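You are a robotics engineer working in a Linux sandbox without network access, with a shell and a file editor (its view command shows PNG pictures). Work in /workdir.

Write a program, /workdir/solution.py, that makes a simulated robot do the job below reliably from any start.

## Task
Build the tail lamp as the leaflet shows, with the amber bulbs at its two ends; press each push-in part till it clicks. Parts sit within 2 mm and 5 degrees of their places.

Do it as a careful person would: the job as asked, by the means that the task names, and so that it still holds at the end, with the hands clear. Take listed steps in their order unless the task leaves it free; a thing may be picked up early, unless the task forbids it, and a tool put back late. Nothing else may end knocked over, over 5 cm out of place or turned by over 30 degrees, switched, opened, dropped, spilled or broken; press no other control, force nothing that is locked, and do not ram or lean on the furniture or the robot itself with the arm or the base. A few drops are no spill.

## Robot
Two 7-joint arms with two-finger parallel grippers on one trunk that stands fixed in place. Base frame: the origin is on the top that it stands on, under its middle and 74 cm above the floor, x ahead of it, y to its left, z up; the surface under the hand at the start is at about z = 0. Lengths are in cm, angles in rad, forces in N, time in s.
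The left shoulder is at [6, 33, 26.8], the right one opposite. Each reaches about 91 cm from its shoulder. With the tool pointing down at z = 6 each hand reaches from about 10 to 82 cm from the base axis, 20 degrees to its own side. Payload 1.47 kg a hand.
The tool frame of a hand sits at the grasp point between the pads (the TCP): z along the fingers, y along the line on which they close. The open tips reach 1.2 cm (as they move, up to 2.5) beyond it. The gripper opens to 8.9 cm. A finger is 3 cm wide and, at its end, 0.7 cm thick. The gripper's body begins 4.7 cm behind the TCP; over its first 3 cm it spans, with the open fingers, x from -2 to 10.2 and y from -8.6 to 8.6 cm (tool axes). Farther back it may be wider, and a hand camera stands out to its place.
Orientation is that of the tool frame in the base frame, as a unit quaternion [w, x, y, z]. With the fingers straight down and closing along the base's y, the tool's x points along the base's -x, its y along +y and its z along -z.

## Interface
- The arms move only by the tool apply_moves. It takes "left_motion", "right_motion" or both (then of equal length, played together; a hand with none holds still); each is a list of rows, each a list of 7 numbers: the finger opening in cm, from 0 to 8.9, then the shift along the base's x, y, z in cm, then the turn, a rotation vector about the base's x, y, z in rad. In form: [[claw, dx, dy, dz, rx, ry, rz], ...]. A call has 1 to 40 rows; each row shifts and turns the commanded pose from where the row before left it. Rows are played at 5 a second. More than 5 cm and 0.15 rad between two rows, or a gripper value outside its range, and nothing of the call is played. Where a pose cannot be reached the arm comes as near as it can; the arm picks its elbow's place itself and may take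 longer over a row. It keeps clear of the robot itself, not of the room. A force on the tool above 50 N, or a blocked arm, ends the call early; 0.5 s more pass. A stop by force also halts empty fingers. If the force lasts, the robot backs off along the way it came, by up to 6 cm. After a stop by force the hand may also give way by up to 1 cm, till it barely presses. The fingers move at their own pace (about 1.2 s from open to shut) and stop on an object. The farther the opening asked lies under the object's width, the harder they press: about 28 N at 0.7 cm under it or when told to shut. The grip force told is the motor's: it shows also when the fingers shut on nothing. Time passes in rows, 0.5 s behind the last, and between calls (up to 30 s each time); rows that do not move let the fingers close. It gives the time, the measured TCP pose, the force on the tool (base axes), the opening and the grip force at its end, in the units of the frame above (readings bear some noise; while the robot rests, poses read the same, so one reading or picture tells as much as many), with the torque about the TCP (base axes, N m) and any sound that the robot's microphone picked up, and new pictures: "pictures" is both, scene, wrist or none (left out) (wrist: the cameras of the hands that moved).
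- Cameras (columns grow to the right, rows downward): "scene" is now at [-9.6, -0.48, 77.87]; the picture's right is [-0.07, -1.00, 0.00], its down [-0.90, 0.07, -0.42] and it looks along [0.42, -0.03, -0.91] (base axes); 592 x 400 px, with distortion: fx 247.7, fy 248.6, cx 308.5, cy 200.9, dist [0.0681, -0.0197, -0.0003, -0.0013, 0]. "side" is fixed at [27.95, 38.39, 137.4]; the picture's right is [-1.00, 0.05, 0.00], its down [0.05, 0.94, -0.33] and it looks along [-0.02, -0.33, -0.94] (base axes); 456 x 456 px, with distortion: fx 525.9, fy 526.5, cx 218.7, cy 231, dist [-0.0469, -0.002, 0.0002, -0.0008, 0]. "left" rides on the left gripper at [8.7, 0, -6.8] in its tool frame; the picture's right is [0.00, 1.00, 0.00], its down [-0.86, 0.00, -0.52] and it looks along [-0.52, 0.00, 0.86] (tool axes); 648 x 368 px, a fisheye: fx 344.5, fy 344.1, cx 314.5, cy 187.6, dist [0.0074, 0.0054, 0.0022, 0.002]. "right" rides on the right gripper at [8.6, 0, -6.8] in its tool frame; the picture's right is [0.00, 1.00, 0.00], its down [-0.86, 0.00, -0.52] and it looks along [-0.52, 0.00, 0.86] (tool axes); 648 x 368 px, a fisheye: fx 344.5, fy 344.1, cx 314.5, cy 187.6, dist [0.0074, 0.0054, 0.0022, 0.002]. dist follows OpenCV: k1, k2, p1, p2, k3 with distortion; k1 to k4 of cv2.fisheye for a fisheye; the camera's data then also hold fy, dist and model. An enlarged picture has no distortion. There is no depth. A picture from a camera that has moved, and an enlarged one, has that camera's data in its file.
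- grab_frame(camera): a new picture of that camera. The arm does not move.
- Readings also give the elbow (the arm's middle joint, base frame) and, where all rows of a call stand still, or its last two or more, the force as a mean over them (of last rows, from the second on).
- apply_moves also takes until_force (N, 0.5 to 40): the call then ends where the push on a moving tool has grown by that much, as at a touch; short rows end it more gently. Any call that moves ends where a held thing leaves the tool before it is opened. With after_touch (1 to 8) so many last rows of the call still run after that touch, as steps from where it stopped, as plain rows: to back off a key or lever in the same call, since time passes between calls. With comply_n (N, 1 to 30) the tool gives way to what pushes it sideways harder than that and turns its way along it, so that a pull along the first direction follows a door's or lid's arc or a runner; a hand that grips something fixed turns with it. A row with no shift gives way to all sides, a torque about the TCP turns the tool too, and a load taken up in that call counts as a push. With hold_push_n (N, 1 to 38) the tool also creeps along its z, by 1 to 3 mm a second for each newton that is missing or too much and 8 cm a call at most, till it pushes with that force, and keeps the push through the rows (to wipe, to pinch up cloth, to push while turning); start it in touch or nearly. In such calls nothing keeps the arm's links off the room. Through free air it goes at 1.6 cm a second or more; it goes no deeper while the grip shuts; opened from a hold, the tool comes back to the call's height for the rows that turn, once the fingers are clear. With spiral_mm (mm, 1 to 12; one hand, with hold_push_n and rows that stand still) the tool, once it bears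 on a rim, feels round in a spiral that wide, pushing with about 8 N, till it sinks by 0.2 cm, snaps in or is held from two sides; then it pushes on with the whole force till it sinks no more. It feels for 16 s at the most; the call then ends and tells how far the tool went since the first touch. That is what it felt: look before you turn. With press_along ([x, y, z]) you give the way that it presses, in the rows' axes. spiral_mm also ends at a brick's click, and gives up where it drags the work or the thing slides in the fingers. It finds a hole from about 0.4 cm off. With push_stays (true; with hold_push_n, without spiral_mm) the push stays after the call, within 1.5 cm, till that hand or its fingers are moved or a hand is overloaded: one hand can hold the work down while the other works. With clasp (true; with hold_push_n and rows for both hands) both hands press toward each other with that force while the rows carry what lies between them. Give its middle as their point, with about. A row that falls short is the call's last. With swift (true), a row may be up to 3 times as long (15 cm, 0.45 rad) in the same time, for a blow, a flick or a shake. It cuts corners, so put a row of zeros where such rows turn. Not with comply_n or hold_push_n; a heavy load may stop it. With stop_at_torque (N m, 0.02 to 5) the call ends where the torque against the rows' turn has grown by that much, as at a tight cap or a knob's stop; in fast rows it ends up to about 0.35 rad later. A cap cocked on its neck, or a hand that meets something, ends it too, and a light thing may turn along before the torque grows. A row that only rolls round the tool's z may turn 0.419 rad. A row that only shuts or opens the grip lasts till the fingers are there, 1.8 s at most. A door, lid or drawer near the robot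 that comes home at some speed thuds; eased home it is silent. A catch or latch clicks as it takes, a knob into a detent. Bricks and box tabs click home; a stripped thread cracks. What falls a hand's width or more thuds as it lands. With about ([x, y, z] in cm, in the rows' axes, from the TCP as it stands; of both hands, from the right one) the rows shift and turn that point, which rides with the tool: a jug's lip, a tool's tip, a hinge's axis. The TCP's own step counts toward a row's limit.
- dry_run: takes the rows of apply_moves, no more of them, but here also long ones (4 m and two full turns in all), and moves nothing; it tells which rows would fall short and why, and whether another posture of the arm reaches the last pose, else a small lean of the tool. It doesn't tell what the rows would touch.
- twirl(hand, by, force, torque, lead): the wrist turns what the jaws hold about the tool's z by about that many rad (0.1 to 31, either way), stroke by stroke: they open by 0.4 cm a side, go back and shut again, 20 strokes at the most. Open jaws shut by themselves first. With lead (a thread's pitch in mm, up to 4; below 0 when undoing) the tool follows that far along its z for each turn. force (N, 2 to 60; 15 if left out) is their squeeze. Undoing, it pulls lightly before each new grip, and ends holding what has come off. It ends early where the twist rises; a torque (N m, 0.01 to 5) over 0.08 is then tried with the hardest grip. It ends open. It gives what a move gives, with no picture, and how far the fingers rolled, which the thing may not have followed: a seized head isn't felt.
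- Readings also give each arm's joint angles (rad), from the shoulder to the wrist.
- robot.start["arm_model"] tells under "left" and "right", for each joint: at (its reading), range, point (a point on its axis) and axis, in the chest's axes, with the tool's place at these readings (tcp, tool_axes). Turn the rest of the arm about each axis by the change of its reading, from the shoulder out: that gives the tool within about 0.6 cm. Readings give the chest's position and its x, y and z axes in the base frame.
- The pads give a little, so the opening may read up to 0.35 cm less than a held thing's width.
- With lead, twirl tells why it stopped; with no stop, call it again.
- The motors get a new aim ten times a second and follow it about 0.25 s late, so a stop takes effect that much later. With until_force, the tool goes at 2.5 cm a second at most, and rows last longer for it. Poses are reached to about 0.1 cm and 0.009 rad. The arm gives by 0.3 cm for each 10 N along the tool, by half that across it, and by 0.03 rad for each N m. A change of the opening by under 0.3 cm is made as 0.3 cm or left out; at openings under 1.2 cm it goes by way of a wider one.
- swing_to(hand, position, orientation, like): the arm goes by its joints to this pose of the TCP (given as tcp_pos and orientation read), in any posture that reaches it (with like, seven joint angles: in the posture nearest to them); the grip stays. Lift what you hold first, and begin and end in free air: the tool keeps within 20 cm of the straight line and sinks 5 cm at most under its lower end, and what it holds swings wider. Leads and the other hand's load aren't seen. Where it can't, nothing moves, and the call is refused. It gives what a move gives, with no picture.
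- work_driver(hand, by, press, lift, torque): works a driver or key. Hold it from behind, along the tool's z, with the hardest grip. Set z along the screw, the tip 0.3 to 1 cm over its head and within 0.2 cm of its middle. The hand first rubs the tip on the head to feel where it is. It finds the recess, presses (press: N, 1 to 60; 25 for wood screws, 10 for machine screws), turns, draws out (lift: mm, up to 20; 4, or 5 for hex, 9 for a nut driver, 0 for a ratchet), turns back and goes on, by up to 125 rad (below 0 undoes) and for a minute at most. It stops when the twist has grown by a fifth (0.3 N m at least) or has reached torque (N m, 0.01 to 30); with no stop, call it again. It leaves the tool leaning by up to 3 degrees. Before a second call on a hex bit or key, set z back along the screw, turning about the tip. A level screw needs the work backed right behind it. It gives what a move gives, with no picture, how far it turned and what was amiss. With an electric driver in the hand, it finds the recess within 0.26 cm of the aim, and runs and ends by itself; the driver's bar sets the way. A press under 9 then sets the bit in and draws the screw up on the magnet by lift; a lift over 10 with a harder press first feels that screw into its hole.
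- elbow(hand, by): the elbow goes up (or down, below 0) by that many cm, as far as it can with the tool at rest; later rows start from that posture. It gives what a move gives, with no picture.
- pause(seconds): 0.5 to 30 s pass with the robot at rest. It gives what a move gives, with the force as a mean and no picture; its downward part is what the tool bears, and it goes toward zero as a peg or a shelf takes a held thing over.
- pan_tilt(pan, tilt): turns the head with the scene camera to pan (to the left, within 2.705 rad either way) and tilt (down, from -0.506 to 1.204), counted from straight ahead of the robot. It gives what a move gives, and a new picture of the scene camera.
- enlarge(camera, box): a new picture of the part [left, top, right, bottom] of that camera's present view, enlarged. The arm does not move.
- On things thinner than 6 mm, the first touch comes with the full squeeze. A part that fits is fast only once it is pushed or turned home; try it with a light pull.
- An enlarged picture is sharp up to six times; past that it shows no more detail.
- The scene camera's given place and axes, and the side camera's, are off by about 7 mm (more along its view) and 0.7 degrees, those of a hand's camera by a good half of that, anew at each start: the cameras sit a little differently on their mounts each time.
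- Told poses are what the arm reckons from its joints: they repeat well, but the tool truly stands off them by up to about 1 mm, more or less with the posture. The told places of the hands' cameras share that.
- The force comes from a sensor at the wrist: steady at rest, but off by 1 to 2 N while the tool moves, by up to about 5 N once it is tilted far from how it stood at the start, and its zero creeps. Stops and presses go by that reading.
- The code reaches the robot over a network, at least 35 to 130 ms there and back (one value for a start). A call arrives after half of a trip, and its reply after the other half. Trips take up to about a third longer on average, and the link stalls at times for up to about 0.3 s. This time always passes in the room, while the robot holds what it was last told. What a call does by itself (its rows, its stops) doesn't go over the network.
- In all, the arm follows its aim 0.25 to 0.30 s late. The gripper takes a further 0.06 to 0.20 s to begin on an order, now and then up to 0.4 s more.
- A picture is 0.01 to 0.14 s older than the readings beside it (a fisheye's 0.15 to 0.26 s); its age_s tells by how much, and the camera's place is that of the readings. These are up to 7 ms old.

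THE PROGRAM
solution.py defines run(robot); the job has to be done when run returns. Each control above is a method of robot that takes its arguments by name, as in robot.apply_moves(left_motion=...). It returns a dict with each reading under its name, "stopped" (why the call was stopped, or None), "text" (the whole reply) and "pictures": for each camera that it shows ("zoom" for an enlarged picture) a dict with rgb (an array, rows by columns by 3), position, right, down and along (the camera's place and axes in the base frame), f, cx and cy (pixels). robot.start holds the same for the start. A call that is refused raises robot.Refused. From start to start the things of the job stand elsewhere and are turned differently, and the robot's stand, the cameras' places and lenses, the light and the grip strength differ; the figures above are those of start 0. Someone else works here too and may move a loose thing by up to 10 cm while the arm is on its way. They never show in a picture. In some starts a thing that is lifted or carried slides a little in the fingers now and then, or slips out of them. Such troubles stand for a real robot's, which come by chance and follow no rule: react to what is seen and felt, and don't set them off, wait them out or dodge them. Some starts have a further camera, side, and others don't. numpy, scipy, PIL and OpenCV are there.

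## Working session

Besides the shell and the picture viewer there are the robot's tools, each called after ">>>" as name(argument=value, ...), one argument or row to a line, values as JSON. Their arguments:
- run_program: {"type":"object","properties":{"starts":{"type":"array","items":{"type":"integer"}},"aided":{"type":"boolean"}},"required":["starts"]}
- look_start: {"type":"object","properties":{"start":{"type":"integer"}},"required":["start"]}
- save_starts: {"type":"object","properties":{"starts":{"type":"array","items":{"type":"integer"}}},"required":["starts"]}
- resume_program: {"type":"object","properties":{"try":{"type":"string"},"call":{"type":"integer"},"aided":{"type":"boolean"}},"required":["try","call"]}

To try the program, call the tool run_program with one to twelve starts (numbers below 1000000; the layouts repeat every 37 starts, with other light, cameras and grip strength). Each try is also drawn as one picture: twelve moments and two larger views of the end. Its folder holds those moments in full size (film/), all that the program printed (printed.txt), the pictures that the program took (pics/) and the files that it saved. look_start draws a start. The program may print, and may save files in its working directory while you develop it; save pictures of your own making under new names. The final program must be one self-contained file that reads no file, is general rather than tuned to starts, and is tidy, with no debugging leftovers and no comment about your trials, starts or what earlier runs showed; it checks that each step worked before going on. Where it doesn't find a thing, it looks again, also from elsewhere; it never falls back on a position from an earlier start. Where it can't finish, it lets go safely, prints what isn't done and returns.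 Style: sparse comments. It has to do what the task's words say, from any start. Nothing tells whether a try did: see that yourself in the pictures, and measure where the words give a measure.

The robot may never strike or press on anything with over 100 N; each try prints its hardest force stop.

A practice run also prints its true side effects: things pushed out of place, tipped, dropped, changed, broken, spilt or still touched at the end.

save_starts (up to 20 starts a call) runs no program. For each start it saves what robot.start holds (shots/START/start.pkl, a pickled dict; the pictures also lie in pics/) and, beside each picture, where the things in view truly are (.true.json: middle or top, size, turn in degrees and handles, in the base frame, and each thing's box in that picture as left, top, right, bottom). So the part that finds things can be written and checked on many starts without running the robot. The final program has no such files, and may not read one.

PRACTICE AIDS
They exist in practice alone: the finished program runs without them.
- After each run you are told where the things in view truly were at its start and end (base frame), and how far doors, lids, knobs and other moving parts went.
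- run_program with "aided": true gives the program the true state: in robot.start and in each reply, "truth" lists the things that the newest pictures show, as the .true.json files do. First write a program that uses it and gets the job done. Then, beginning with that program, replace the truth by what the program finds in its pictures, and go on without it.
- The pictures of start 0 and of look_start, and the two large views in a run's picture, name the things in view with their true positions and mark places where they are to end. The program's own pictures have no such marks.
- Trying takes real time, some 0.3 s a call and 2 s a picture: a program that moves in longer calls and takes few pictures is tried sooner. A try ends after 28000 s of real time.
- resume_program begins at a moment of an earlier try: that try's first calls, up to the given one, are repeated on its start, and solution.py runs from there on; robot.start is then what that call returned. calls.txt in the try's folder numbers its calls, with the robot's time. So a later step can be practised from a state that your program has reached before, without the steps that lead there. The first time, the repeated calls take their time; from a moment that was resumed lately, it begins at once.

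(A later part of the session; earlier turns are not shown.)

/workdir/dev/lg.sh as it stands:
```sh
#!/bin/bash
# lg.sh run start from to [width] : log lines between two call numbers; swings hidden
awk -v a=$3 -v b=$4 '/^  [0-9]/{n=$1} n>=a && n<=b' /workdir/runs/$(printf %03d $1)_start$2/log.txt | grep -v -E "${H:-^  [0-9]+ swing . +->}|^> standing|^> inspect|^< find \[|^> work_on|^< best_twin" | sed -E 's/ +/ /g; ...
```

>>> run_program(
  starts=[20,21,22,23,24,25,26,27,28,29,30,192],
)

```text
start 20: the program ran to its end; ended at 1573 s after 878 calls; force stops 1, the hardest at 55 N; side effects: none; picture: runs/036_start20/film.png
truly, at the start (base frame, cm): tail lamp housing middle [29.0, -3.9, 1.9], turned -41.0 degrees; reflector cup middle [42.8, 33.2, 1.8], turned -90.0 degrees; reflector cup middle [48.0, 21.9, 1.4], turned 30.0 degrees; reflector cup middle [35.8, 33.2, 1.8], turned -90.0 degrees; reflector cup middle [35.8, 26.2, 1.8], turned -90.0 degrees; steel collar middle [29.6, 15.4, 2.0], turned -43.0 degrees; steel collar middle [41.3, 27.6, 2.0], turned 119.0 degrees; amber bulb middle [19.0, 22.5, 2.8], turned 90.0 degrees; clear bulb middle [30.1, 36.5, 2.8], turned -11.0 degrees; clear bulb middle [28.8, 28.7, 3.0], turned -90.0 degrees; amber bulb middle [24.8, 15.5, 2.8], turned -5.0 degrees; small plate bulb middle [35.0, 20.9, 2.1], turned 164.0 degrees; red lens middle [42.3, -32.3, 3.2], turned -90.0 degrees; indicator lens middle [41.9, -44.9, 3.2], turned 178.0 degrees; indicator lens middle [30.4, -30.4, 3.2], turned 102.0 degrees; small plate lens middle [32.9, -48.1, 2.2], turned -88.0 degrees
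truly, at the end (base frame, cm): tail lamp housing middle [28.8, -4.1, 1.9], turned -41.0 degrees; reflector cup middle [35.8, -10.2, 3.7], turned -103.0 degrees; reflector cup middle [21.8, 2.0, 3.7], turned -179.0 degrees; reflector cup middle [30.9, -5.9, 3.7], turned -81.0 degrees; reflector cup middle [26.7, -2.3, 3.7], turned 161.0 degrees; steel collar middle [39.6, -13.5, 2.7], turned 4.0 degrees; steel collar middle [18.0, 5.3, 2.7], turned 108.0 degrees; amber bulb middle [35.8, -10.2, 4.8], turned 139.0 degrees; clear bulb middle [26.7, -2.3, 4.8], turned 139.0 degrees; clear bulb middle [30.8, -5.9, 4.8], turned 139.0 degrees; amber bulb middle [21.8, 2.0, 4.8], turned 140.0 degrees; small plate bulb middle [25.3, -8.1, 4.1], turned 139.0 degrees; red lens middle [28.8, -4.1, 5.1], turned 139.0 degrees; indicator lens middle [21.8, 2.0, 5.1], turned 139.0 degrees; indicator lens middle [35.8, -10.2, 5.1], turned 139.0 degrees; small plate lens middle [25.3, -8.1, 4.4], turned -41.0 degrees
800 calls 146 pics 1766s cpu 88s 204MB | 608:grommet does not find its seat. 663:grommet cannot be fitted as it is held. 800:The tail lamp is built.

start 21: the program ran to its end; ended at 1568 s after 851 calls; force stops 2, the hardest at 50 N; side effects: none; picture: runs/036_start21/film.png
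truly, at the start (base frame, cm): tail lamp housing middle [29.9, 0.3, 1.9], turned 134.0 degrees; reflector cup middle [49.5, 41.1, 1.8], turned -16.0 degrees; reflector cup middle [52.6, 29.8, 1.5], turned -48.0 degrees; reflector cup middle [40.8, 38.2, 1.8], turned -90.0 degrees; reflector cup middle [40.8, 31.2, 1.8], turned -90.0 degrees; steel collar middle [23.9, 26.2, 2.0], turned 176.0 degrees; steel collar middle [43.3, 20.8, 2.0], turned -162.0 degrees; amber bulb middle [32.1, 27.2, 2.8], turned -27.0 degrees; clear bulb middle [31.7, 39.9, 2.8], turned 14.0 degrees; clear bulb middle [36.6, 30.7, 1.9], turned 49.0 degrees; amber bulb middle [31.6, 21.8, 2.8], turned 57.0 degrees; small plate bulb middle [50.5, 21.9, 2.1], turned 4.0 degrees; red lens middle [47.9, -26.1, 3.2], turned -86.0 degrees; indicator lens middle [40.0, -40.2, 3.2], turned -170.0 degrees; indicator lens middle [31.2, -31.1, 3.2], turned -90.0 degrees; small plate lens middle [38.2, -28.3, 2.5], turned -107.0 degrees
truly, at the end (base frame, cm): tail lamp housing middle [29.8, 0.2, 1.9], turned 134.0 degrees; reflector cup middle [36.3, -6.6, 3.7], turned -120.0 degrees; reflector cup middle [31.7, -1.9, 3.7], turned -31.0 degrees; reflector cup middle [23.4, 6.9, 3.7], turned -146.0 degrees; reflector cup middle [27.8, 2.1, 3.7], turned 143.0 degrees; steel collar middle [19.9, 10.5, 2.7], turned 162.0 degrees; steel collar middle [39.7, -10.2, 2.7], turned -38.0 degrees; amber bulb middle [36.2, -6.6, 4.8], turned -47.0 degrees; clear bulb middle [31.7, -1.8, 4.8], turned 134.0 degrees; clear bulb middle [27.9, 2.1, 4.8], turned -46.0 degrees; amber bulb middle [23.3, 6.9, 4.8], turned 135.0 degrees; small plate bulb middle [33.6, 3.8, 4.1], turned -44.0 degrees; red lens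 middle [29.8, 0.2, 5.1], turned 134.0 degrees; indicator lens middle [36.2, -6.6, 5.1], turned -46.0 degrees; indicator lens middle [23.3, 6.9, 5.1], turned 134.0 degrees; small plate lens middle [33.6, 3.8, 4.4], turned 134.0 degrees
776 calls 141 pics 1695s cpu 90s 205MB | 641:grommet does not find its seat. 776:The tail lamp is built.

start 22: the program ran to its end; ended at 1500 s after 827 calls; force stops 0; side effects: none; picture: runs/036_start22/film.png
truly, at the start (base frame, cm): tail lamp housing middle [32.6, 4.6, 1.9], turned -90.0 degrees; reflector cup middle [46.0, 45.3, 1.8], turned 39.0 degrees; reflector cup middle [42.8, 36.2, 1.8], turned -90.0 degrees; reflector cup middle [42.2, 28.7, 1.8], turned 113.0 degrees; reflector cup middle [19.8, 31.8, 1.8], turned 125.0 degrees; steel collar middle [19.2, 24.0, 0.6], turned 34.0 degrees; steel collar middle [33.0, 43.8, 2.0], turned 146.0 degrees; amber bulb middle [28.8, 33.7, 3.0], turned -90.0 degrees; clear bulb middle [28.8, 43.7, 3.0], turned -90.0 degrees; clear bulb middle [26.8, 39.2, 2.8], turned -75.0 degrees; amber bulb middle [26.1, 23.6, 1.1], turned -3.0 degrees; small plate bulb middle [33.5, 31.5, 2.1], turned -92.0 degrees; red lens middle [42.3, -22.3, 3.2], turned -90.0 degrees; indicator lens middle [33.5, -17.3, 3.2], turned 39.0 degrees; indicator lens middle [17.4, -23.3, 2.9], turned 112.0 degrees; small plate lens middle [34.1, -35.1, 2.5], turned -132.0 degrees
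truly, at the end (base frame, cm): tail lamp housing middle [32.6, 4.6, 1.9], turned -90.0 degrees; reflector cup middle [32.7, 13.9, 3.7], turned 39.0 degrees; reflector cup middle [32.7, -4.8, 3.7], turned -66.0 degrees; reflector cup middle [32.6, 1.8, 3.7], turned -85.0 degrees; reflector cup middle [32.6, 7.3, 3.7], turned 73.0 degrees; steel collar middle [32.6, -9.8, 2.7], turned -102.0 degrees; steel collar middle [32.6, 18.9, 2.7], turned -124.0 degrees; amber bulb middle [32.6, 13.9, 4.8], turned 91.0 degrees; clear bulb middle [32.6, 1.8, 4.8], turned 91.0 degrees; clear bulb middle [32.6, 7.3, 4.8], turned -90.0 degrees; amber bulb middle [32.6, -4.7, 4.8], turned -89.0 degrees; small plate bulb middle [27.3, 4.5, 4.1], turned -91.0 degrees; red lens middle [32.6, 4.6, 5.1], turned 90.0 degrees; indicator lens middle [32.6, -4.7, 5.1], turned -90.0 degrees; indicator lens middle [32.6, 13.9, 5.1], turned 90.0 degrees; small plate lens middle [27.3, 4.5, 4.4], turned -90.0 degrees
770 calls 139 pics 1616s cpu 87s 204MB | 657:arm found no way. 770:The tail lamp is built.

start 23: the program ran to its end; ended at 1916 s after 965 calls; force stops 0; side effects: none; picture: runs/036_start23/film.png
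truly, at the start (base frame, cm): tail lamp housing middle [24.6, 1.7, 1.9], turned -169.0 degrees; reflector cup middle [37.8, 43.2, 1.8], turned -90.0 degrees; reflector cup middle [41.5, 31.9, 1.8], turned 161.0 degrees; reflector cup middle [30.8, 43.2, 1.8], turned -90.0 degrees; reflector cup middle [30.8, 36.2, 1.8], turned -90.0 degrees; steel collar middle [36.4, 28.1, 2.0], turned -2.0 degrees; steel collar middle [35.2, 24.6, 1.1], turned 74.0 degrees; amber bulb middle [22.0, 33.4, 2.8], turned 125.0 degrees; clear bulb middle [23.8, 43.7, 3.0], turned -90.0 degrees; clear bulb middle [27.3, 38.6, 1.9], turned 93.0 degrees; amber bulb middle [21.5, 25.8, 2.8], turned -42.0 degrees; small plate bulb middle [28.1, 26.2, 2.1], turned -25.0 degrees; red lens middle [39.4, -21.2, 3.2], turned -90.0 degrees; indicator lens middle [29.5, -22.0, 3.2], turned -57.0 degrees; indicator lens middle [34.5, -36.6, 3.0], turned -121.0 degrees; small plate lens middle [17.0, -38.7, 1.3], turned -18.0 degrees
truly, at the end (base frame, cm): tail lamp housing middle [24.6, 1.7, 1.9], turned -169.0 degrees; reflector cup middle [22.0, 1.2, 3.7], turned 19.0 degrees; reflector cup middle [33.8, 3.4, 3.7], turned 14.0 degrees; reflector cup middle [27.4, 2.2, 3.7], turned -71.0 degrees; reflector cup middle [15.5, 0.0, 3.7], turned -31.0 degrees; steel collar middle [38.7, 4.4, 2.7], turned -135.0 degrees; steel collar middle [10.6, -1.0, 2.7], turned -12.0 degrees; amber bulb middle [33.8, 3.4, 4.8], turned -170.0 degrees; clear bulb middle [27.3, 2.2, 4.8], turned 10.0 degrees; clear bulb middle [21.9, 1.2, 4.8], turned 10.0 degrees; amber bulb middle [15.5, 0.0, 4.8], turned 13.0 degrees; small plate bulb middle [23.7, 6.9, 4.1], turned 10.0 degrees; red lens middle [24.6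, 1.7, 5.1], turned -169.0 degrees; indicator lens middle [15.5, 0.0, 5.1], turned -169.0 degrees; indicator lens middle [33.8, 3.4, 5.1], turned -169.0 degrees; small plate lens middle [23.7, 6.9, 4.4], turned 11.0 degrees
898 calls 172 pics 2121s cpu 305s 235MB | 493:small lens does not lie as it was seen. 593:hand would meet robot. 646:hand would meet robot. 898:The tail lamp is built.

start 24: the program ran to its end; ended at 1393 s after 759 calls; force stops 0; side effects: none; picture: runs/036_start24/film.png
truly, at the start (base frame, cm): tail lamp housing middle [33.9, -0.4, 1.9], turned 145.0 degrees; reflector cup middle [52.7, 38.6, 1.5], turned -70.0 degrees; reflector cup middle [38.9, 43.3, 1.4], turned 67.0 degrees; reflector cup middle [47.8, 23.2, 1.8], turned 56.0 degrees; reflector cup middle [40.8, 31.2, 1.8], turned -90.0 degrees; steel collar middle [46.0, 39.0, 2.0], turned 21.0 degrees; steel collar middle [46.2, 34.2, 2.0], turned -7.0 degrees; amber bulb middle [23.4, 26.4, 1.9], turned 103.0 degrees; clear bulb middle [32.2, 41.6, 2.8], turned 42.0 degrees; clear bulb middle [32.0, 32.9, 2.8], turned 169.0 degrees; amber bulb middle [26.5, 20.6, 2.8], turned -47.0 degrees; small plate bulb middle [40.1, 20.3, 2.1], turned -152.0 degrees; red lens middle [40.7, -32.3, 3.2], turned -4.0 degrees; indicator lens middle [40.9, -24.7, 3.2], turned -93.0 degrees; indicator lens middle [39.6, -41.3, 3.2], turned 105.0 degrees; small plate lens middle [51.4, -42.0, 2.5], turned -16.0 degrees
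truly, at the end (base frame, cm): tail lamp housing middle [33.9, -0.4, 1.9], turned 145.0 degrees; reflector cup middle [31.7, 1.2, 3.7], turned -104.0 degrees; reflector cup middle [41.6, -5.8, 3.7], turned -26.0 degrees; reflector cup middle [36.1, -2.1, 3.7], turned -149.0 degrees; reflector cup middle [26.3, 5.0, 3.7], turned -135.0 degrees; steel collar middle [45.6, -8.7, 2.7], turned 160.0 degrees; steel collar middle [22.3, 7.8, 2.7], turned 51.0 degrees; amber bulb middle [26.3, 4.9, 4.8], turned -35.0 degrees; clear bulb middle [36.2, -2.0, 4.8], turned 145.0 degrees; clear bulb middle [31.7, 1.1, 4.8], turned -37.0 degrees; amber bulb middle [41.5, -5.8, 4.8], turned -35.0 degrees; small plate bulb middle [37.0, 3.9, 4.1], turned 146.0 degrees; red lens middle [33.9, -0.4, 5.1], turned 145.0 degrees; indicator lens middle [26.3, 4.9, 5.1], turned 145.0 degrees; indicator lens middle [41.5, -5.8, 5.1], turned 145.0 degrees; small plate lens middle [37.0, 3.9, 4.4], turned -35.0 degrees
708 calls 138 pics 1428s cpu 85s 207MB | 708:The tail lamp is built.

start 25: the program ran to its end; ended at 1461 s after 692 calls; force stops 0; side effects: none; picture: runs/036_start25/film.png
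truly, at the start (base frame, cm): tail lamp housing middle [27.9, -4.0, 1.9], turned 26.0 degrees; reflector cup middle [43.7, 36.7, 1.8], turned -158.0 degrees; reflector cup middle [31.2, 15.3, 1.8], turned 8.0 degrees; reflector cup middle [35.8, 33.2, 1.8], turned -90.0 degrees; reflector cup middle [35.8, 26.2, 1.8], turned -90.0 degrees; steel collar middle [40.4, 16.6, 2.0], turned 41.0 degrees; steel collar middle [19.1, 21.9, 2.0], turned 6.0 degrees; amber bulb middle [28.8, 23.7, 3.0], turned -90.0 degrees; clear bulb middle [28.8, 33.7, 3.0], turned -90.0 degrees; clear bulb middle [32.6, 30.0, 1.9], turned 116.0 degrees; amber bulb middle [32.7, 20.7, 2.8], turned 76.0 degrees; small plate bulb middle [46.1, 16.3, 2.1], turned 70.0 degrees; red lens middle [42.2, -32.4, 3.2], turned -86.0 degrees; indicator lens middle [28.8, -28.7, 3.2], turned -84.0 degrees; indicator lens middle [31.1, -37.8, 3.2], turned -25.0 degrees; small plate lens middle [46.7, -45.8, 2.5], turned -71.0 degrees
truly, at the end (base frame, cm): tail lamp housing middle [27.9, -4.0, 1.9], turned 26.0 degrees; reflector cup middle [25.4, -5.2, 3.7], turned -39.0 degrees; reflector cup middle [19.6, -8.1, 3.7], turned 119.0 degrees; reflector cup middle [36.2, 0.1, 3.7], turned 118.0 degrees; reflector cup middle [30.3, -2.8, 3.7], turned -8.0 degrees; steel collar middle [40.4, 16.6, 2.0], turned 41.0 degrees; steel collar middle [19.1, 21.9, 2.0], turned 6.0 degrees; amber bulb middle [19.6, -8.1, 4.8], turned -154.0 degrees; clear bulb middle [25.4, -5.2, 4.8], turned 26.0 degrees; clear bulb middle [30.4, -2.7, 4.8], turned -153.0 degrees; amber bulb middle [36.2, 0.2, 4.8], turned 26.0 degrees; small plate bulb middle [30.3, -8.7, 4.1], turned 23.0 degrees; red lens middle [37.6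, -32.7, 3.8], turned -124.0 degrees; indicator lens middle [19.6, -8.1, 5.1], turned 27.0 degrees; indicator lens middle [36.2, 0.2, 5.1], turned -153.0 degrees; small plate lens middle [46.7, -45.8, 2.5], turned -71.0 degrees
658 calls 152 pics 1616s cpu 344s 242MB | 405:fingers met something beside red lens. 658:Not fitted: red lens, small lens, round reflector, round reflector, grommet, grommet, steel collar, steel collar, relay.

start 26: the program ran to its end; ended at 2254 s after 1221 calls; force stops 0; side effects: none; picture: runs/036_start26/film.png
truly, at the start (base frame, cm): tail lamp housing middle [26.7, 9.0, 1.9], turned -29.0 degrees; reflector cup middle [42.8, 48.2, 1.8], turned -90.0 degrees; reflector cup middle [47.6, 39.2, 1.5], turned -159.0 degrees; reflector cup middle [35.8, 48.2, 1.8], turned -90.0 degrees; reflector cup middle [27.7, 29.0, 1.4], turned -6.0 degrees; steel collar middle [47.4, 32.7, 1.1], turned 143.0 degrees; steel collar middle [39.7, 29.1, 0.6], turned 136.0 degrees; amber bulb middle [28.8, 38.7, 3.0], turned -90.0 degrees; clear bulb middle [27.1, 51.0, 2.8], turned -47.0 degrees; clear bulb middle [26.8, 43.0, 2.8], turned 67.0 degrees; amber bulb middle [32.6, 22.1, 1.0], turned -177.0 degrees; small plate bulb middle [37.2, 33.4, 2.1], turned 19.0 degrees; red lens middle [42.4, -18.0, 3.2], turned -83.0 degrees; indicator lens middle [41.7, -30.7, 3.2], turned 121.0 degrees; indicator lens middle [30.3, -28.8, 3.2], turned -108.0 degrees; small plate lens middle [20.8, -24.5, 2.5], turned 92.0 degrees
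truly, at the end (base frame, cm): tail lamp housing middle [26.7, 9.0, 1.9], turned -29.0 degrees; reflector cup middle [18.6, 13.5, 3.7], turned 105.0 degrees; reflector cup middle [24.3, 10.4, 3.7], turned -72.0 degrees; reflector cup middle [29.0, 7.6, 3.7], turned -106.0 degrees; reflector cup middle [34.8, 4.5, 3.7], turned 69.0 degrees; steel collar middle [47.4, 32.7, 1.1], turned 143.0 degrees; steel collar middle [39.7, 29.1, 0.6], turned 136.0 degrees; amber bulb middle [18.6, 13.5, 4.8], turned 150.0 degrees; clear bulb middle [29.1, 7.7, 4.8], turned 152.0 degrees; clear bulb middle [24.3, 10.3, 4.8], turned -29.0 degrees; amber bulb middle [34.8, 4.5, 4.8], turned 150.0 degrees; small plate bulb middle [24.1, 4.4, 4.1], turned -30.0 degrees; red lens middle [26.7, 9.0, 5.1], turned 151.0 degrees; indicator lens middle [34.8, 4.5, 5.1], turned -29.0 degrees; indicator lens middle [18.6, 13.5, 5.1], turned -29.0 degrees; small plate lens middle [24.1, 4.4, 4.4], turned -29.0 degrees
1146 calls 229 pics 2391s cpu 246s 207MB | ers find no way to grommet. 706:grommet is not where it was. 735:grommet cannot be fitted as it is held. 758:grommet cannot be fitted as it is held. 780:grommet cannot be fitted as it is held. 806:hand met something on its way down. 850:hand met something on its way down. 893:hand would meet robot. 925:hand met something on its way down. 965:hand met something on its way down. 1006:hand met something on its way down. 1054:hand met something on its way down. 1097:hand would meet robot. 1127:hand met something on its way down. 1146:Not fitted: grommet, grommet, steel collar, steel collar, relay.

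start 27: the program ran to its end; ended at 1641 s after 867 calls; force stops 0; side effects: none; picture: runs/036_start27/film.png
truly, at the start (base frame, cm): tail lamp housing middle [31.2, 1.1, 1.9], turned 47.0 degrees; reflector cup middle [48.8, 37.9, 1.8], turned -90.0 degrees; reflector cup middle [48.5, 27.9, 1.8], turned -155.0 degrees; reflector cup middle [41.8, 37.9, 1.8], turned -90.0 degrees; reflector cup middle [41.7, 30.9, 1.8], turned -90.0 degrees; steel collar middle [33.1, 43.1, 0.6], turned -110.0 degrees; steel collar middle [25.5, 25.9, 2.0], turned 40.0 degrees; amber bulb middle [32.8, 28.3, 2.8], turned 42.0 degrees; clear bulb middle [34.8, 38.5, 3.0], turned -90.0 degrees; clear bulb middle [34.7, 33.5, 3.0], turned -90.0 degrees; amber bulb middle [40.6, 25.3, 2.8], turned -80.0 degrees; small plate bulb middle [45.7, 20.7, 2.1], turned 66.0 degrees; red lens middle [52.0, -35.5, 3.2], turned 11.0 degrees; indicator lens middle [40.1, -25.8, 3.2], turned -96.0 degrees; indicator lens middle [39.1, -34.5, 3.2], turned -96.0 degrees; small plate lens middle [37.2, -42.7, 2.5], turned 34.0 degrees
truly, at the end (base frame, cm): tail lamp housing middle [31.2, 1.1, 1.9], turned 47.0 degrees; reflector cup middle [33.1, 3.1, 3.7], turned 121.0 degrees; reflector cup middle [24.9, -5.7, 3.7], turned -27.0 degrees; reflector cup middle [37.5, 7.9, 3.7], turned 2.0 degrees; reflector cup middle [29.3, -0.9, 3.7], turned 52.0 degrees; steel collar middle [41.0, 11.6, 2.7], turned 151.0 degrees; steel collar middle [21.5, -9.4, 2.7], turned -79.0 degrees; amber bulb middle [37.5, 7.9, 4.8], turned 48.0 degrees; clear bulb middle [33.1, 3.1, 4.8], turned 50.0 degrees; clear bulb middle [29.3, -0.9, 4.8], turned -132.0 degrees;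 amber bulb middle [24.9, -5.7, 4.8], turned -131.0 degrees; small plate bulb middle [35.1, -2.5, 4.1], turned 44.0 degrees; red lens middle [31.2, 1.1, 5.1], turned -133.0 degrees; indicator lens middle [24.9, -5.7, 5.1], turned 47.0 degrees; indicator lens middle [37.5, 7.9, 5.1], turned 47.0 degrees; small plate lens middle [35.1, -2.5, 4.4], turned 47.0 degrees
809 calls 152 pics 1659s cpu 101s 239MB | 210:fingers missed amber bulb. 809:The tail lamp is built.

start 28: the program ran to its end; ended at 1799 s after 918 calls; force stops 0; side effects: none; picture: runs/036_start28/film.png
truly, at the start (base frame, cm): tail lamp housing middle [35.1, 0.9, 1.9], turned 158.0 degrees; reflector cup middle [52.6, 40.0, 1.5], turned -154.0 degrees; reflector cup middle [48.1, 24.9, 1.8], turned 78.0 degrees; reflector cup middle [40.8, 38.2, 1.8], turned -90.0 degrees; reflector cup middle [40.8, 31.2, 1.8], turned -90.0 degrees; steel collar middle [41.9, 20.8, 2.0], turned 152.0 degrees; steel collar middle [25.2, 22.1, 2.0], turned -33.0 degrees; amber bulb middle [35.6, 29.6, 2.8], turned -36.0 degrees; clear bulb middle [33.8, 38.7, 3.0], turned -90.0 degrees; clear bulb middle [33.8, 33.7, 3.0], turned -90.0 degrees; amber bulb middle [30.3, 16.4, 1.0], turned 2.0 degrees; small plate bulb middle [40.8, 23.7, 2.3], turned -90.0 degrees; red lens middle [51.9, -20.7, 2.9], turned 91.0 degrees; indicator lens middle [31.6, -24.5, 3.2], turned 75.0 degrees; indicator lens middle [40.3, -36.8, 3.2], turned 22.0 degrees; small plate lens middle [47.3, -31.2, 2.5], turned 79.0 degrees
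truly, at the end (base frame, cm): tail lamp housing middle [35.1, 0.9, 1.9], turned 158.0 degrees; reflector cup middle [26.5, 4.4, 3.7], turned -152.0 degrees; reflector cup middle [43.7, -2.7, 3.7], turned -66.0 degrees; reflector cup middle [32.6, 1.9, 3.7], turned 112.0 degrees; reflector cup middle [37.7, -0.2, 3.7], turned -8.0 degrees; steel collar middle [48.3, -4.5, 2.7], turned -168.0 degrees; steel collar middle [21.9, 6.3, 2.7], turned 102.0 degrees; amber bulb middle [43.7, -2.7, 4.8], turned -21.0 degrees; clear bulb middle [32.5, 1.9, 4.8], turned -21.0 degrees; clear bulb middle [37.6, -0.2, 4.8], turned 157.0 degrees; amber bulb middle [26.5, 4.4, 4.8], turned 159.0 degrees; small plate bulb middle [37.1, 5.8, 4.1], turned -23.0 degrees; red lens middle [35.1, 0.9, 5.1], turned 158.0 degrees; indicator lens middle [43.7, -2.7, 5.1], turned 158.0 degrees; indicator lens middle [26.5, 4.4, 5.1], turned -22.0 degrees; small plate lens middle [37.1, 5.8, 4.4], turned -22.0 degrees
852 calls 160 pics 1911s cpu 123s 238MB | 278:amber bulb slipped out. 708:grommet cannot be fitted as it is held. 852:The tail lamp is built.

start 29: the program ran to its end; ended at 1398 s after 750 calls; force stops 0; side effects: none; picture: runs/036_start29/film.png
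truly, at the start (base frame, cm): tail lamp housing middle [31.8, 8.0, 1.9], turned -6.0 degrees; reflector cup middle [49.8, 53.0, 1.5], turned 78.0 degrees; reflector cup middle [51.7, 30.4, 1.5], turned 37.0 degrees; reflector cup middle [39.5, 52.1, 1.8], turned -172.0 degrees; reflector cup middle [45.3, 43.7, 1.8], turned 74.0 degrees; steel collar middle [24.3, 31.4, 2.0], turned 8.0 degrees; steel collar middle [38.0, 44.1, 2.0], turned -100.0 degrees; amber bulb middle [29.6, 37.2, 2.8], turned -77.0 degrees; clear bulb middle [33.8, 48.7, 3.0], turned -90.0 degrees; clear bulb middle [32.0, 43.3, 2.8], turned -91.0 degrees; amber bulb middle [32.0, 27.0, 1.0], turned -2.0 degrees; small plate bulb middle [38.5, 30.6, 2.1], turned -8.0 degrees; red lens middle [52.5, -20.3, 3.0], turned -102.0 degrees; indicator lens middle [37.2, -33.4, 3.0], turned 147.0 degrees; indicator lens middle [36.1, -16.1, 3.2], turned 71.0 degrees; small plate lens middle [35.4, -23.7, 2.5], turned -4.0 degrees
truly, at the end (base frame, cm): tail lamp housing middle [31.8, 8.0, 1.9], turned -6.0 degrees; reflector cup middle [41.1, 7.0, 3.7], turned -151.0 degrees; reflector cup middle [34.5, 7.7, 3.7], turned 87.0 degrees; reflector cup middle [22.6, 8.9, 3.7], turned 96.0 degrees; reflector cup middle [29.1, 8.3, 3.7], turned 28.0 degrees; steel collar middle [17.6, 9.4, 2.7], turned -167.0 degrees; steel collar middle [46.1, 6.6, 2.7], turned 109.0 degrees; amber bulb middle [22.5, 8.9, 4.8], turned -5.0 degrees; clear bulb middle [34.5, 7.7, 4.8], turned 174.0 degrees; clear bulb middle [29.1, 8.3, 4.8], turned 175.0 degrees; amber bulb middle [41.0, 7.1, 4.8], turned -6.0 degrees; small plate bulb middle [31.3, 2.7, 4.1], turned -6.0 degrees; red lens middle [31.8, 8.0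, 5.1], turned 174.0 degrees; indicator lens middle [22.5, 8.9, 5.1], turned -5.0 degrees; indicator lens middle [41.0, 7.1, 5.1], turned 175.0 degrees; small plate lens middle [31.3, 2.7, 4.4], turned -5.0 degrees
699 calls 137 pics 1489s cpu 93s 204MB | 699:The tail lamp is built.

start 30: the program ran to its end; ended at 1482 s after 750 calls; force stops 0; side effects: none; picture: runs/036_start30/film.png
truly, at the start (base frame, cm): tail lamp housing middle [35.2, 11.4, 1.9], turned -87.0 degrees; reflector cup middle [23.0, 36.7, 1.4], turned 105.0 degrees; reflector cup middle [48.1, 40.5, 1.8], turned -92.0 degrees; reflector cup middle [39.5, 45.6, 1.8], turned 73.0 degrees; reflector cup middle [51.4, 29.6, 1.5], turned -43.0 degrees; steel collar middle [44.1, 35.9, 2.0], turned 38.0 degrees; steel collar middle [37.4, 31.1, 2.0], turned 29.0 degrees; amber bulb middle [34.0, 38.6, 3.0], turned -92.0 degrees; clear bulb middle [32.2, 49.4, 2.8], turned -141.0 degrees; clear bulb middle [34.2, 43.6, 3.0], turned -92.0 degrees; amber bulb middle [33.8, 33.6, 3.0], turned -92.0 degrees; small plate bulb middle [39.5, 36.5, 2.1], turned 36.0 degrees; red lens middle [52.5, -17.4, 3.2], turned 12.0 degrees; indicator lens middle [40.0, -16.1, 3.2], turned -87.0 degrees; indicator lens middle [40.7, -27.3, 3.2], turned 96.0 degrees; small plate lens middle [51.9, -30.6, 2.5], turned -49.0 degrees
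truly, at the end (base frame, cm): tail lamp housing middle [35.2, 11.4, 1.9], turned -87.0 degrees; reflector cup middle [35.0, 14.1, 3.7], turned 70.0 degrees; reflector cup middle [35.8, 2.1, 3.7], turned 130.0 degrees; reflector cup middle [34.7, 20.7, 3.7], turned 176.0 degrees; reflector cup middle [35.4, 8.6, 3.7], turned 71.0 degrees; steel collar middle [34.4, 25.7, 2.7], turned -144.0 degrees; steel collar middle [36.1, -2.9, 2.7], turned 92.0 degrees; amber bulb middle [35.8, 2.1, 4.8], turned -86.0 degrees; clear bulb middle [35.4, 8.6, 4.8], turned 92.0 degrees; clear bulb middle [35.1, 14.1, 4.8], turned -86.0 degrees; amber bulb middle [34.7, 20.7, 4.8], turned 92.0 degrees; small plate bulb middle [29.9, 11.1, 4.1], turned -86.0 degrees; red lens middle [35.2, 11.4, 5.1], turned -86.0 degrees; indicator lens middle [34.7, 20.7, 5.1], turned 94.0 degrees; indicator lens middle [35.8, 2.1, 5.1], turned -87.0 degrees; small plate lens middle [29.9, 11.1, 4.4], turned 94.0 degrees
702 calls 144 pics 1510s cpu 92s 202MB | 40:arm stopped: stopped (right hand): arm was blocked (forearm on something outside); commanded pose is now measured one. 41:arm stopped: stopped (right hand): arm was blocked (forearm on something outside); commanded pose is now measured one. 390:arm stopped: stopped (right hand): arm was blocked (forearm on something outside); commanded pose is now measured one. 702:The tail lamp is built.

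start 192: the program ran to its end; ended at 1516 s after 806 calls; force stops 0; side effects: none; picture: runs/036_start192/film.png
truly, at the start (base frame, cm): tail lamp housing middle [25.9, 1.3, 1.9], turned 161.0 degrees; reflector cup middle [47.7, 32.1, 1.5], turned 106.0 degrees; reflector cup middle [44.5, 24.0, 1.8], turned -127.0 degrees; reflector cup middle [33.6, 40.3, 1.8], turned 53.0 degrees; reflector cup middle [35.8, 31.2, 1.8], turned -90.0 degrees; steel collar middle [17.9, 27.8, 1.1], turned -33.0 degrees; steel collar middle [19.7, 19.0, 0.6], turned 11.0 degrees; amber bulb middle [28.8, 28.7, 3.0], turned -90.0 degrees; clear bulb middle [26.3, 41.1, 2.8], turned -105.0 degrees; clear bulb middle [28.8, 33.7, 3.0], turned -90.0 degrees; amber bulb middle [33.1, 23.0, 2.8], turned 66.0 degrees; small plate bulb middle [38.3, 21.6, 2.1], turned -36.0 degrees; red lens middle [41.4, -24.0, 3.2], turned -81.0 degrees; indicator lens middle [27.4, -21.2, 3.2], turned 48.0 degrees; indicator lens middle [33.2, -35.6, 3.2], turned -65.0 degrees; small plate lens middle [40.4, -41.9, 1.3], turned -17.0 degrees
truly, at the end (base frame, cm): tail lamp housing middle [25.9, 1.3, 1.9], turned 161.0 degrees; reflector cup middle [28.6, 0.4, 3.7], turned 149.0 degrees; reflector cup middle [34.8, -1.7, 3.7], turned 20.0 degrees; reflector cup middle [23.3, 2.2, 3.7], turned -125.0 degrees; reflector cup middle [17.2, 4.3, 3.7], turned 152.0 degrees; steel collar middle [39.5, -3.2, 2.7], turned -23.0 degrees; steel collar middle [12.4, 5.8, 2.7], turned 105.0 degrees; amber bulb middle [34.7, -1.7, 4.8], turned -20.0 degrees; clear bulb middle [23.3, 2.2, 4.8], turned -19.0 degrees; clear bulb middle [28.5, 0.4, 4.8], turned -19.0 degrees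; amber bulb middle [17.1, 4.3, 4.8], turned 162.0 degrees; small plate bulb middle [27.6, 6.3, 4.1], turned -18.0 degrees; red lens middle [25.9, 1.3, 5.1], turned -19.0 degrees; indicator lens middle [17.1, 4.3, 5.1], turned -19.0 degrees; indicator lens middle [34.7, -1.7, 5.1], turned -18.0 degrees; small plate lens middle [27.6, 6.3, 4.4], turned -18.0 degrees
751 calls 139 pics 1578s cpu 114s 232MB | 751:The tail lamp is built.
```

```bash
cd /workdir; sh dev/lg.sh 36 25 385 425 170 | grep -v "^< direct" | head -70
```

```text
 387 r [0.03 0 -6.33]  -> [36.14 0.3 6.45] t0 F[-0.2 -0.1 0.2] w5.80 g27 STOP touch 
 388 r [0 0 0] hold_push_n=16.5 -> [36.15 0.3 6.41] t0 F[-1.4 -1.7 17.2] w5.80 g28 
 389 r [0 0 0] hold_push_n=30 -> [36.14 0.25 6.27] t0 F[-2.8 -2.1 28.8] w5.80 g28 HEARD snap 
 390 r [0 0 0] -> [36.14 0.25 6.27] t1 F[-0.2 0.2 -0.2] w6.40 g0 
 391 r [0.4 0.44 6.33] -> [36.02 0.1 10.88] t1 F[0 0.3 -0.6] w6.40 g0 
< insert = True
< work_on = True
 392 r [0 0 1] -> [36.03 0.12 11.89] t1 F[-0.1 0.3 -0.5] w6.40 g0 
 393 r [0 0 0] -> [36.03 0.11 11.88] t1 F[-0.1 0.4 -0.4] w8.88 g0 
< inspect = [right [V88 V89 V90]] <red lens [42.05 -32.35 3.79] t27 y94 s0.36>
> pick right <red lens [42.05 -32.35 3.79] t27 y94 s0.36> {[0.2 0 3.43] t180 y180} 5.80
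 403 r [0 0 0] -> [45.58 -29.85 18.84] t0 F[-0.2 -0.2 -0.4] w6.47 g0 
 405 r [-1.88 -0.13 -8.05]  -> [42.85 -32.15 5.31] t27 F[0 -0.2 -0.8] w6.60 g2 STOP touch 
## Trying again: the fingers met something beside the red lens.
 406 r [0 0 7.59] -> [42.88 -32.21 12.94] t27 F[-0.4 -0.1 -0.7] w6.60 g2 
> survey [42.05 -32.35 1 ] 30
 407 r [0 0 0] -> [42.88 -32.2 12.93] t27 F[-0.3 -0.1 -0.2] w8.88 g0 
< survey = None 
 <round reflector [38.12 -46.54 1.86] t5 y0 s0.58>
 <round reflector [19.48 -30.24 1.78] t2 y0 s0.56>
 <small lens [46.67 -45.69 2.51] t1 y109 s0.60>
 <steel collar [40.33 16.66 2.07] t2 y-0 s0.70>
 <steel collar [19.03 21.96 2.09] t2 y-0 s0.67>
 <grommet [19.51 32.66 1.82] t3 y0 s0.53>
 <grommet [24.54 34.77 1.86] t9 y-0 s0.51>
 <red lens [36.86 -32.65 3.79] t90 y66 s0.56>
 <relay [31.66 -28.01 2.32] t91 y176 s0.60>
 doubtful <grommet [23.18 18.82 1.38] t54 y7 s0.22>
```

```bash
cd /workdir; sh dev/lg.sh 36 30 28 46 230; sh dev/lg.sh 36 30 385 394 230
```

```text
## Trying again: the arm stopped: stopped (right hand): the arm was blocked (forearm on something outside); the commanded pose is now the measured one.
> survey [33 -29 1] 40 [indicator lens red lens small lens round reflector relay]
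## Trying again: the arm stopped: stopped (right hand): the arm was blocked (forearm on something outside); the commanded pose is now the measured one.
> survey [33 31 1] 40 [reflector cup amber bulb clear bulb small bulb grommet]
 385 r [0 0 0] hold_push_n=16.5 -> [35.75 2.05 6.9 ] t1 F[-0.9 0.2 14.6] w5.80 g27 
 386 r [0 0 0] hold_push_n=30 -> [35.71 2.04 6.77] t1 F[-2.5 -1.9 31 ] w5.80 g28 HEARD snap 
 387 r [0 0 0] -> [35.56 2.16 6.74] t1 F[-0.3 0.3 0.3] w6.41 g0 
 388 r [0.39 0.46 5.93] -> [35.48 2.05 11.05] t1 F[-0.1 0.2 0 ] w6.41 g0 
< insert = True
< work_on = True
> search red lens
> survey [33 -29 1] 30
 389 r [0 0 0] -> [35.48 2.05 11.04] t1 F[-0.4 0.3 -0.1] w8.89 g0 
## Trying again: the arm stopped: stopped (right hand): the arm was blocked (forearm on something outside); the commanded pose is now the measured one.
> search red lens
> survey [33 -29 1] 30
```

```bash
cd /workdir; sed -n 1,32p runs/036_start30/log.txt | cut -c1-260; grep -n -A3 "^  389 " runs/036_start30/log.txt | cut -c1-260; sed -n 38,46p runs/036_start30/calls.txt | cut -c1-400
```

```text
  1 swing l   -> [26.06 32.98 54.31] t0 F[ 0.   0.1 -0.2] w8.89 g0   
  2 swing r   -> [ 26.01 -32.98  54.27] t0 F[ 0.2  0.  -0.2] w8.89 g0   
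  5 swing r   -> [28.6  15.57 20.99] t0 F[ 0.   0.1 -0.2] w8.89 g0   
  8 swing r   -> [40.51 12.4  21.04] t0 F[ 0.1  0.3 -0.1] w8.89 g0   
  11 swing r   -> [44.35  1.79 15.3 ] t32 F[-0.1 -0.5 -0.2] w8.89 g0   
  14 swing r   -> [34.18  5.99 20.98] t0 F[ 0.  -0.2 -0.2] w8.89 g0   
< calibrate [V2 V3 V4 V5] {[34.2 12.4  0. ] t0 y-87} 8.89 = [{[ 0.05  0.15 -0.55] t0 y-0} {[35.14 11.33  0.  ] t0 y-87}] [ 0.05  0.15 -0.55  0.    0.01 -0.  ] agree [np.float64(0.74), np.float64(0.65), np.float64(0.63), np.float64(0.74)] 1.3s
  17 swing r   -> [ 26.07 -32.95  54.32] t0 F[ 0.1 -0.2 -0.2] w8.89 g0   
  18 swing l   -> [29.61  8.11 20.99] t0 F[0.1 0.  0. ] w8.89 g0   
  21 swing l   -> [38.3   5.81 21.1 ] t0 F[-0.1  0.2 -0.1] w8.89 g0   
  24 swing l   -> [40.65 14.48 21.07] t0 F[ 0.1 -0.2 -0.1] w8.89 g0   
  27 swing l   -> [31.97 16.84 21.01] t0 F[ 0.2  0.  -0.1] w8.89 g0   
< calibrate [V6 V7 V8 V9] {[35.14 11.33  0.  ] t0 y-87} 8.89 = [{[ 0.04  0.21 -0.03] t0 y-0} {[35.16 11.3  -0.  ] t0 y-87}] [ 0.04  0.21 -0.03 -0.   -0.   -0.  ] agree [np.float64(0.79), np.float64(0.81), np.float64(0.79), np.float64(0.84)] 1.2s
> survey [ 33. -29.   1.] 40 [indicator lens red lens small lens round reflector relay]
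  30 swing l   -> [26.01 32.99 54.34] t0 F[-0.3  0.1  0.2] w8.89 g0   
  31 swing r   -> [ 27.01 -39.43  28.45] t0 F[ 0.  -0.2  0.1] w8.89 g0   
  34 swing r   -> [ 43.46 -35.02  28.45] t0 F[-0.1 -0.1  0. ] w8.89 g0   
  37 swing r   -> [ 39.04 -18.5   28.49] t0 F[-0.1 -0.1  0. ] w8.89 g0   
  40 swing r   -> [ 24.23 -22.72  28.91] t0 F[-0.4  0.1 -0.1] w8.89 g0  STOP  the arm was blocked (forearm on something outside) 
## Trying again: the arm stopped: stopped (right hand): the arm was blocked (forearm on something outside); the commanded pose is now the measured one.
> survey [ 33. -29.   1.] 40 [indicator lens red lens small lens round reflector relay]
  41 swing r   -> [ 23.18 -22.91  28.63] t0 F[-0.1 -0.1  0. ] w8.89 g0  STOP  the arm was blocked (forearm on something outside) 
## Trying again: the arm stopped: stopped (right hand): the arm was blocked (forearm on something outside); the commanded pose is now the measured one.
> survey [33. 31.  1.] 40 [reflector cup amber bulb clear bulb small bulb grommet]
  42 swing r   -> [ 26.09 -33.02  54.38] t0 F[-0.2 -0.1  0. ] w8.89 g0   
  43 swing l   -> [26.97 41.43 28.42] t0 F[-0.2  0.  -0.1] w8.89 g0   
  46 swing l   -> [43.48 36.99 28.46] t0 F[-0.2  0.  -0.2] w8.89 g0   
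  49 swing l   -> [39.   20.56 28.41] t0 F[-0.6  0.1 -0.2] w8.89 g0   
  52 swing l   -> [22.58 24.96 28.45] t0 F[-0.1 -0.2 -0.2] w8.89 g0   
< find [V13 V14 V15 V16] amber bulb = [<amber bulb [33.81 33.52  2.97] t1 y0 s0.66> <amber bulb [34.   38.53  2.95] t1 y0 s0.65>]  1.4s
< find [V13 V14 V15 V16] reflector cup = [<reflector cup [39.44 45.53  1.82] t2 y0 s0.53> <reflector cup [22.91 36.66  1.44] t21 y-1 s0.51> <reflector cup [51.33 29.44  1.52] t25 y3 s0.47> <reflector cup [48.12 40.44  1.79] t2 y-0 s0.46> <reflector cup [31.   
< find [V13 V14 V15 V16] steel collar = [<steel collar [44.1  35.77  2.06] t2 y-0 s0.68> <steel collar [37.38 30.96  2.05] t1 y-0 s0.66> <steel collar [37.06 31.06  3.74] t160 y159 s0.37> <steel collar [40.18 28.89  1.47] t111 y130 s0.18> <steel collar [38.53 
471:  389 apply r [0. 0. 0.]  -> [35.48  2.05 11.04] t1 F[-0.4  0.3 -0.1] w8.89 g0   
472-  390 swing r   -> [ 28.39 -28.55  20.38] t5 F[-0.5  0.2  0.1] w8.89 g0  STOP  the arm was blocked (forearm on something outside) 
473-## Trying again: the arm stopped: stopped (right hand): the arm was blocked (forearm on something outside); the commanded pose is now the measured one.
474-> work_on red lens {[0.   0.   2.85] t0 y0}
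38 53.6 s pause
39 53.8 s enlarge
40 57.7 s swing_to
41 59.7 s swing_to
42 62.0 s swing_to
43 64.0 s swing_to
44 65.2 s pause
45 65.3 s enlarge
46 67.9 s swing_to
```

```bash
cd /workdir; grep -n "red lens" runs/036_start25/log.txt | head -12 | cut -c1-260; python dev/lv.py 36 25:10,11,88,89,90,91 c=3 s=0.8 2>&1 | tail -3
```

```text
14:> survey [ 33. -29.   1.] 40 [indicator lens red lens small lens round reflector relay]
20:< find [V10 V11 V12 V13] red lens = [<red lens [ 41.58 -32.12   3.73] t59 y94 s0.36>]  1.6s
26:   <red lens [ 41.58 -32.12   3.73] t59 y94 s0.36>
47:   <red lens [ 41.58 -32.12   3.73] t59 y94 s0.36>
490:> work_on red lens {[0.   0.   2.85] t0 y0}
491:> inspect <red lens [ 41.58 -32.12   3.73] t59 y94 s0.36>
497:< find [V88 V89 V90] red lens = [<red lens [ 42.05 -32.35   3.79] t27 y94 s0.35>]  0.6s
499:< inspect  = [right [V88 V89 V90]] <red lens [ 42.05 -32.35   3.79] t27 y94 s0.36> 1.3s
500:> standing_out <red lens [ 42.05 -32.35   3.79] t27 y94 s0.36> {[0.   0.   2.85] t0 y0} [V88 V89 V90]
501:< direct <red lens [ 42.05 -32.35   3.79] t27 y94 s0.36> {[27.77 -3.89  2.85] t0 y26} = [0.71 {[0.2  0.   3.43] t180 y180} 5.80 {[27.77 -3.89  2.65] t0 y26}] pitch -0 tip [0.2 0.  1.3] pick tilt 27 0.1s
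502:> pick right <red lens [ 42.05 -32.35   3.79] t27 y94 s0.36> {[0.2  0.   3.43] t180 y180} 5.80
506:## Trying again: the fingers met something beside the red lens.
```

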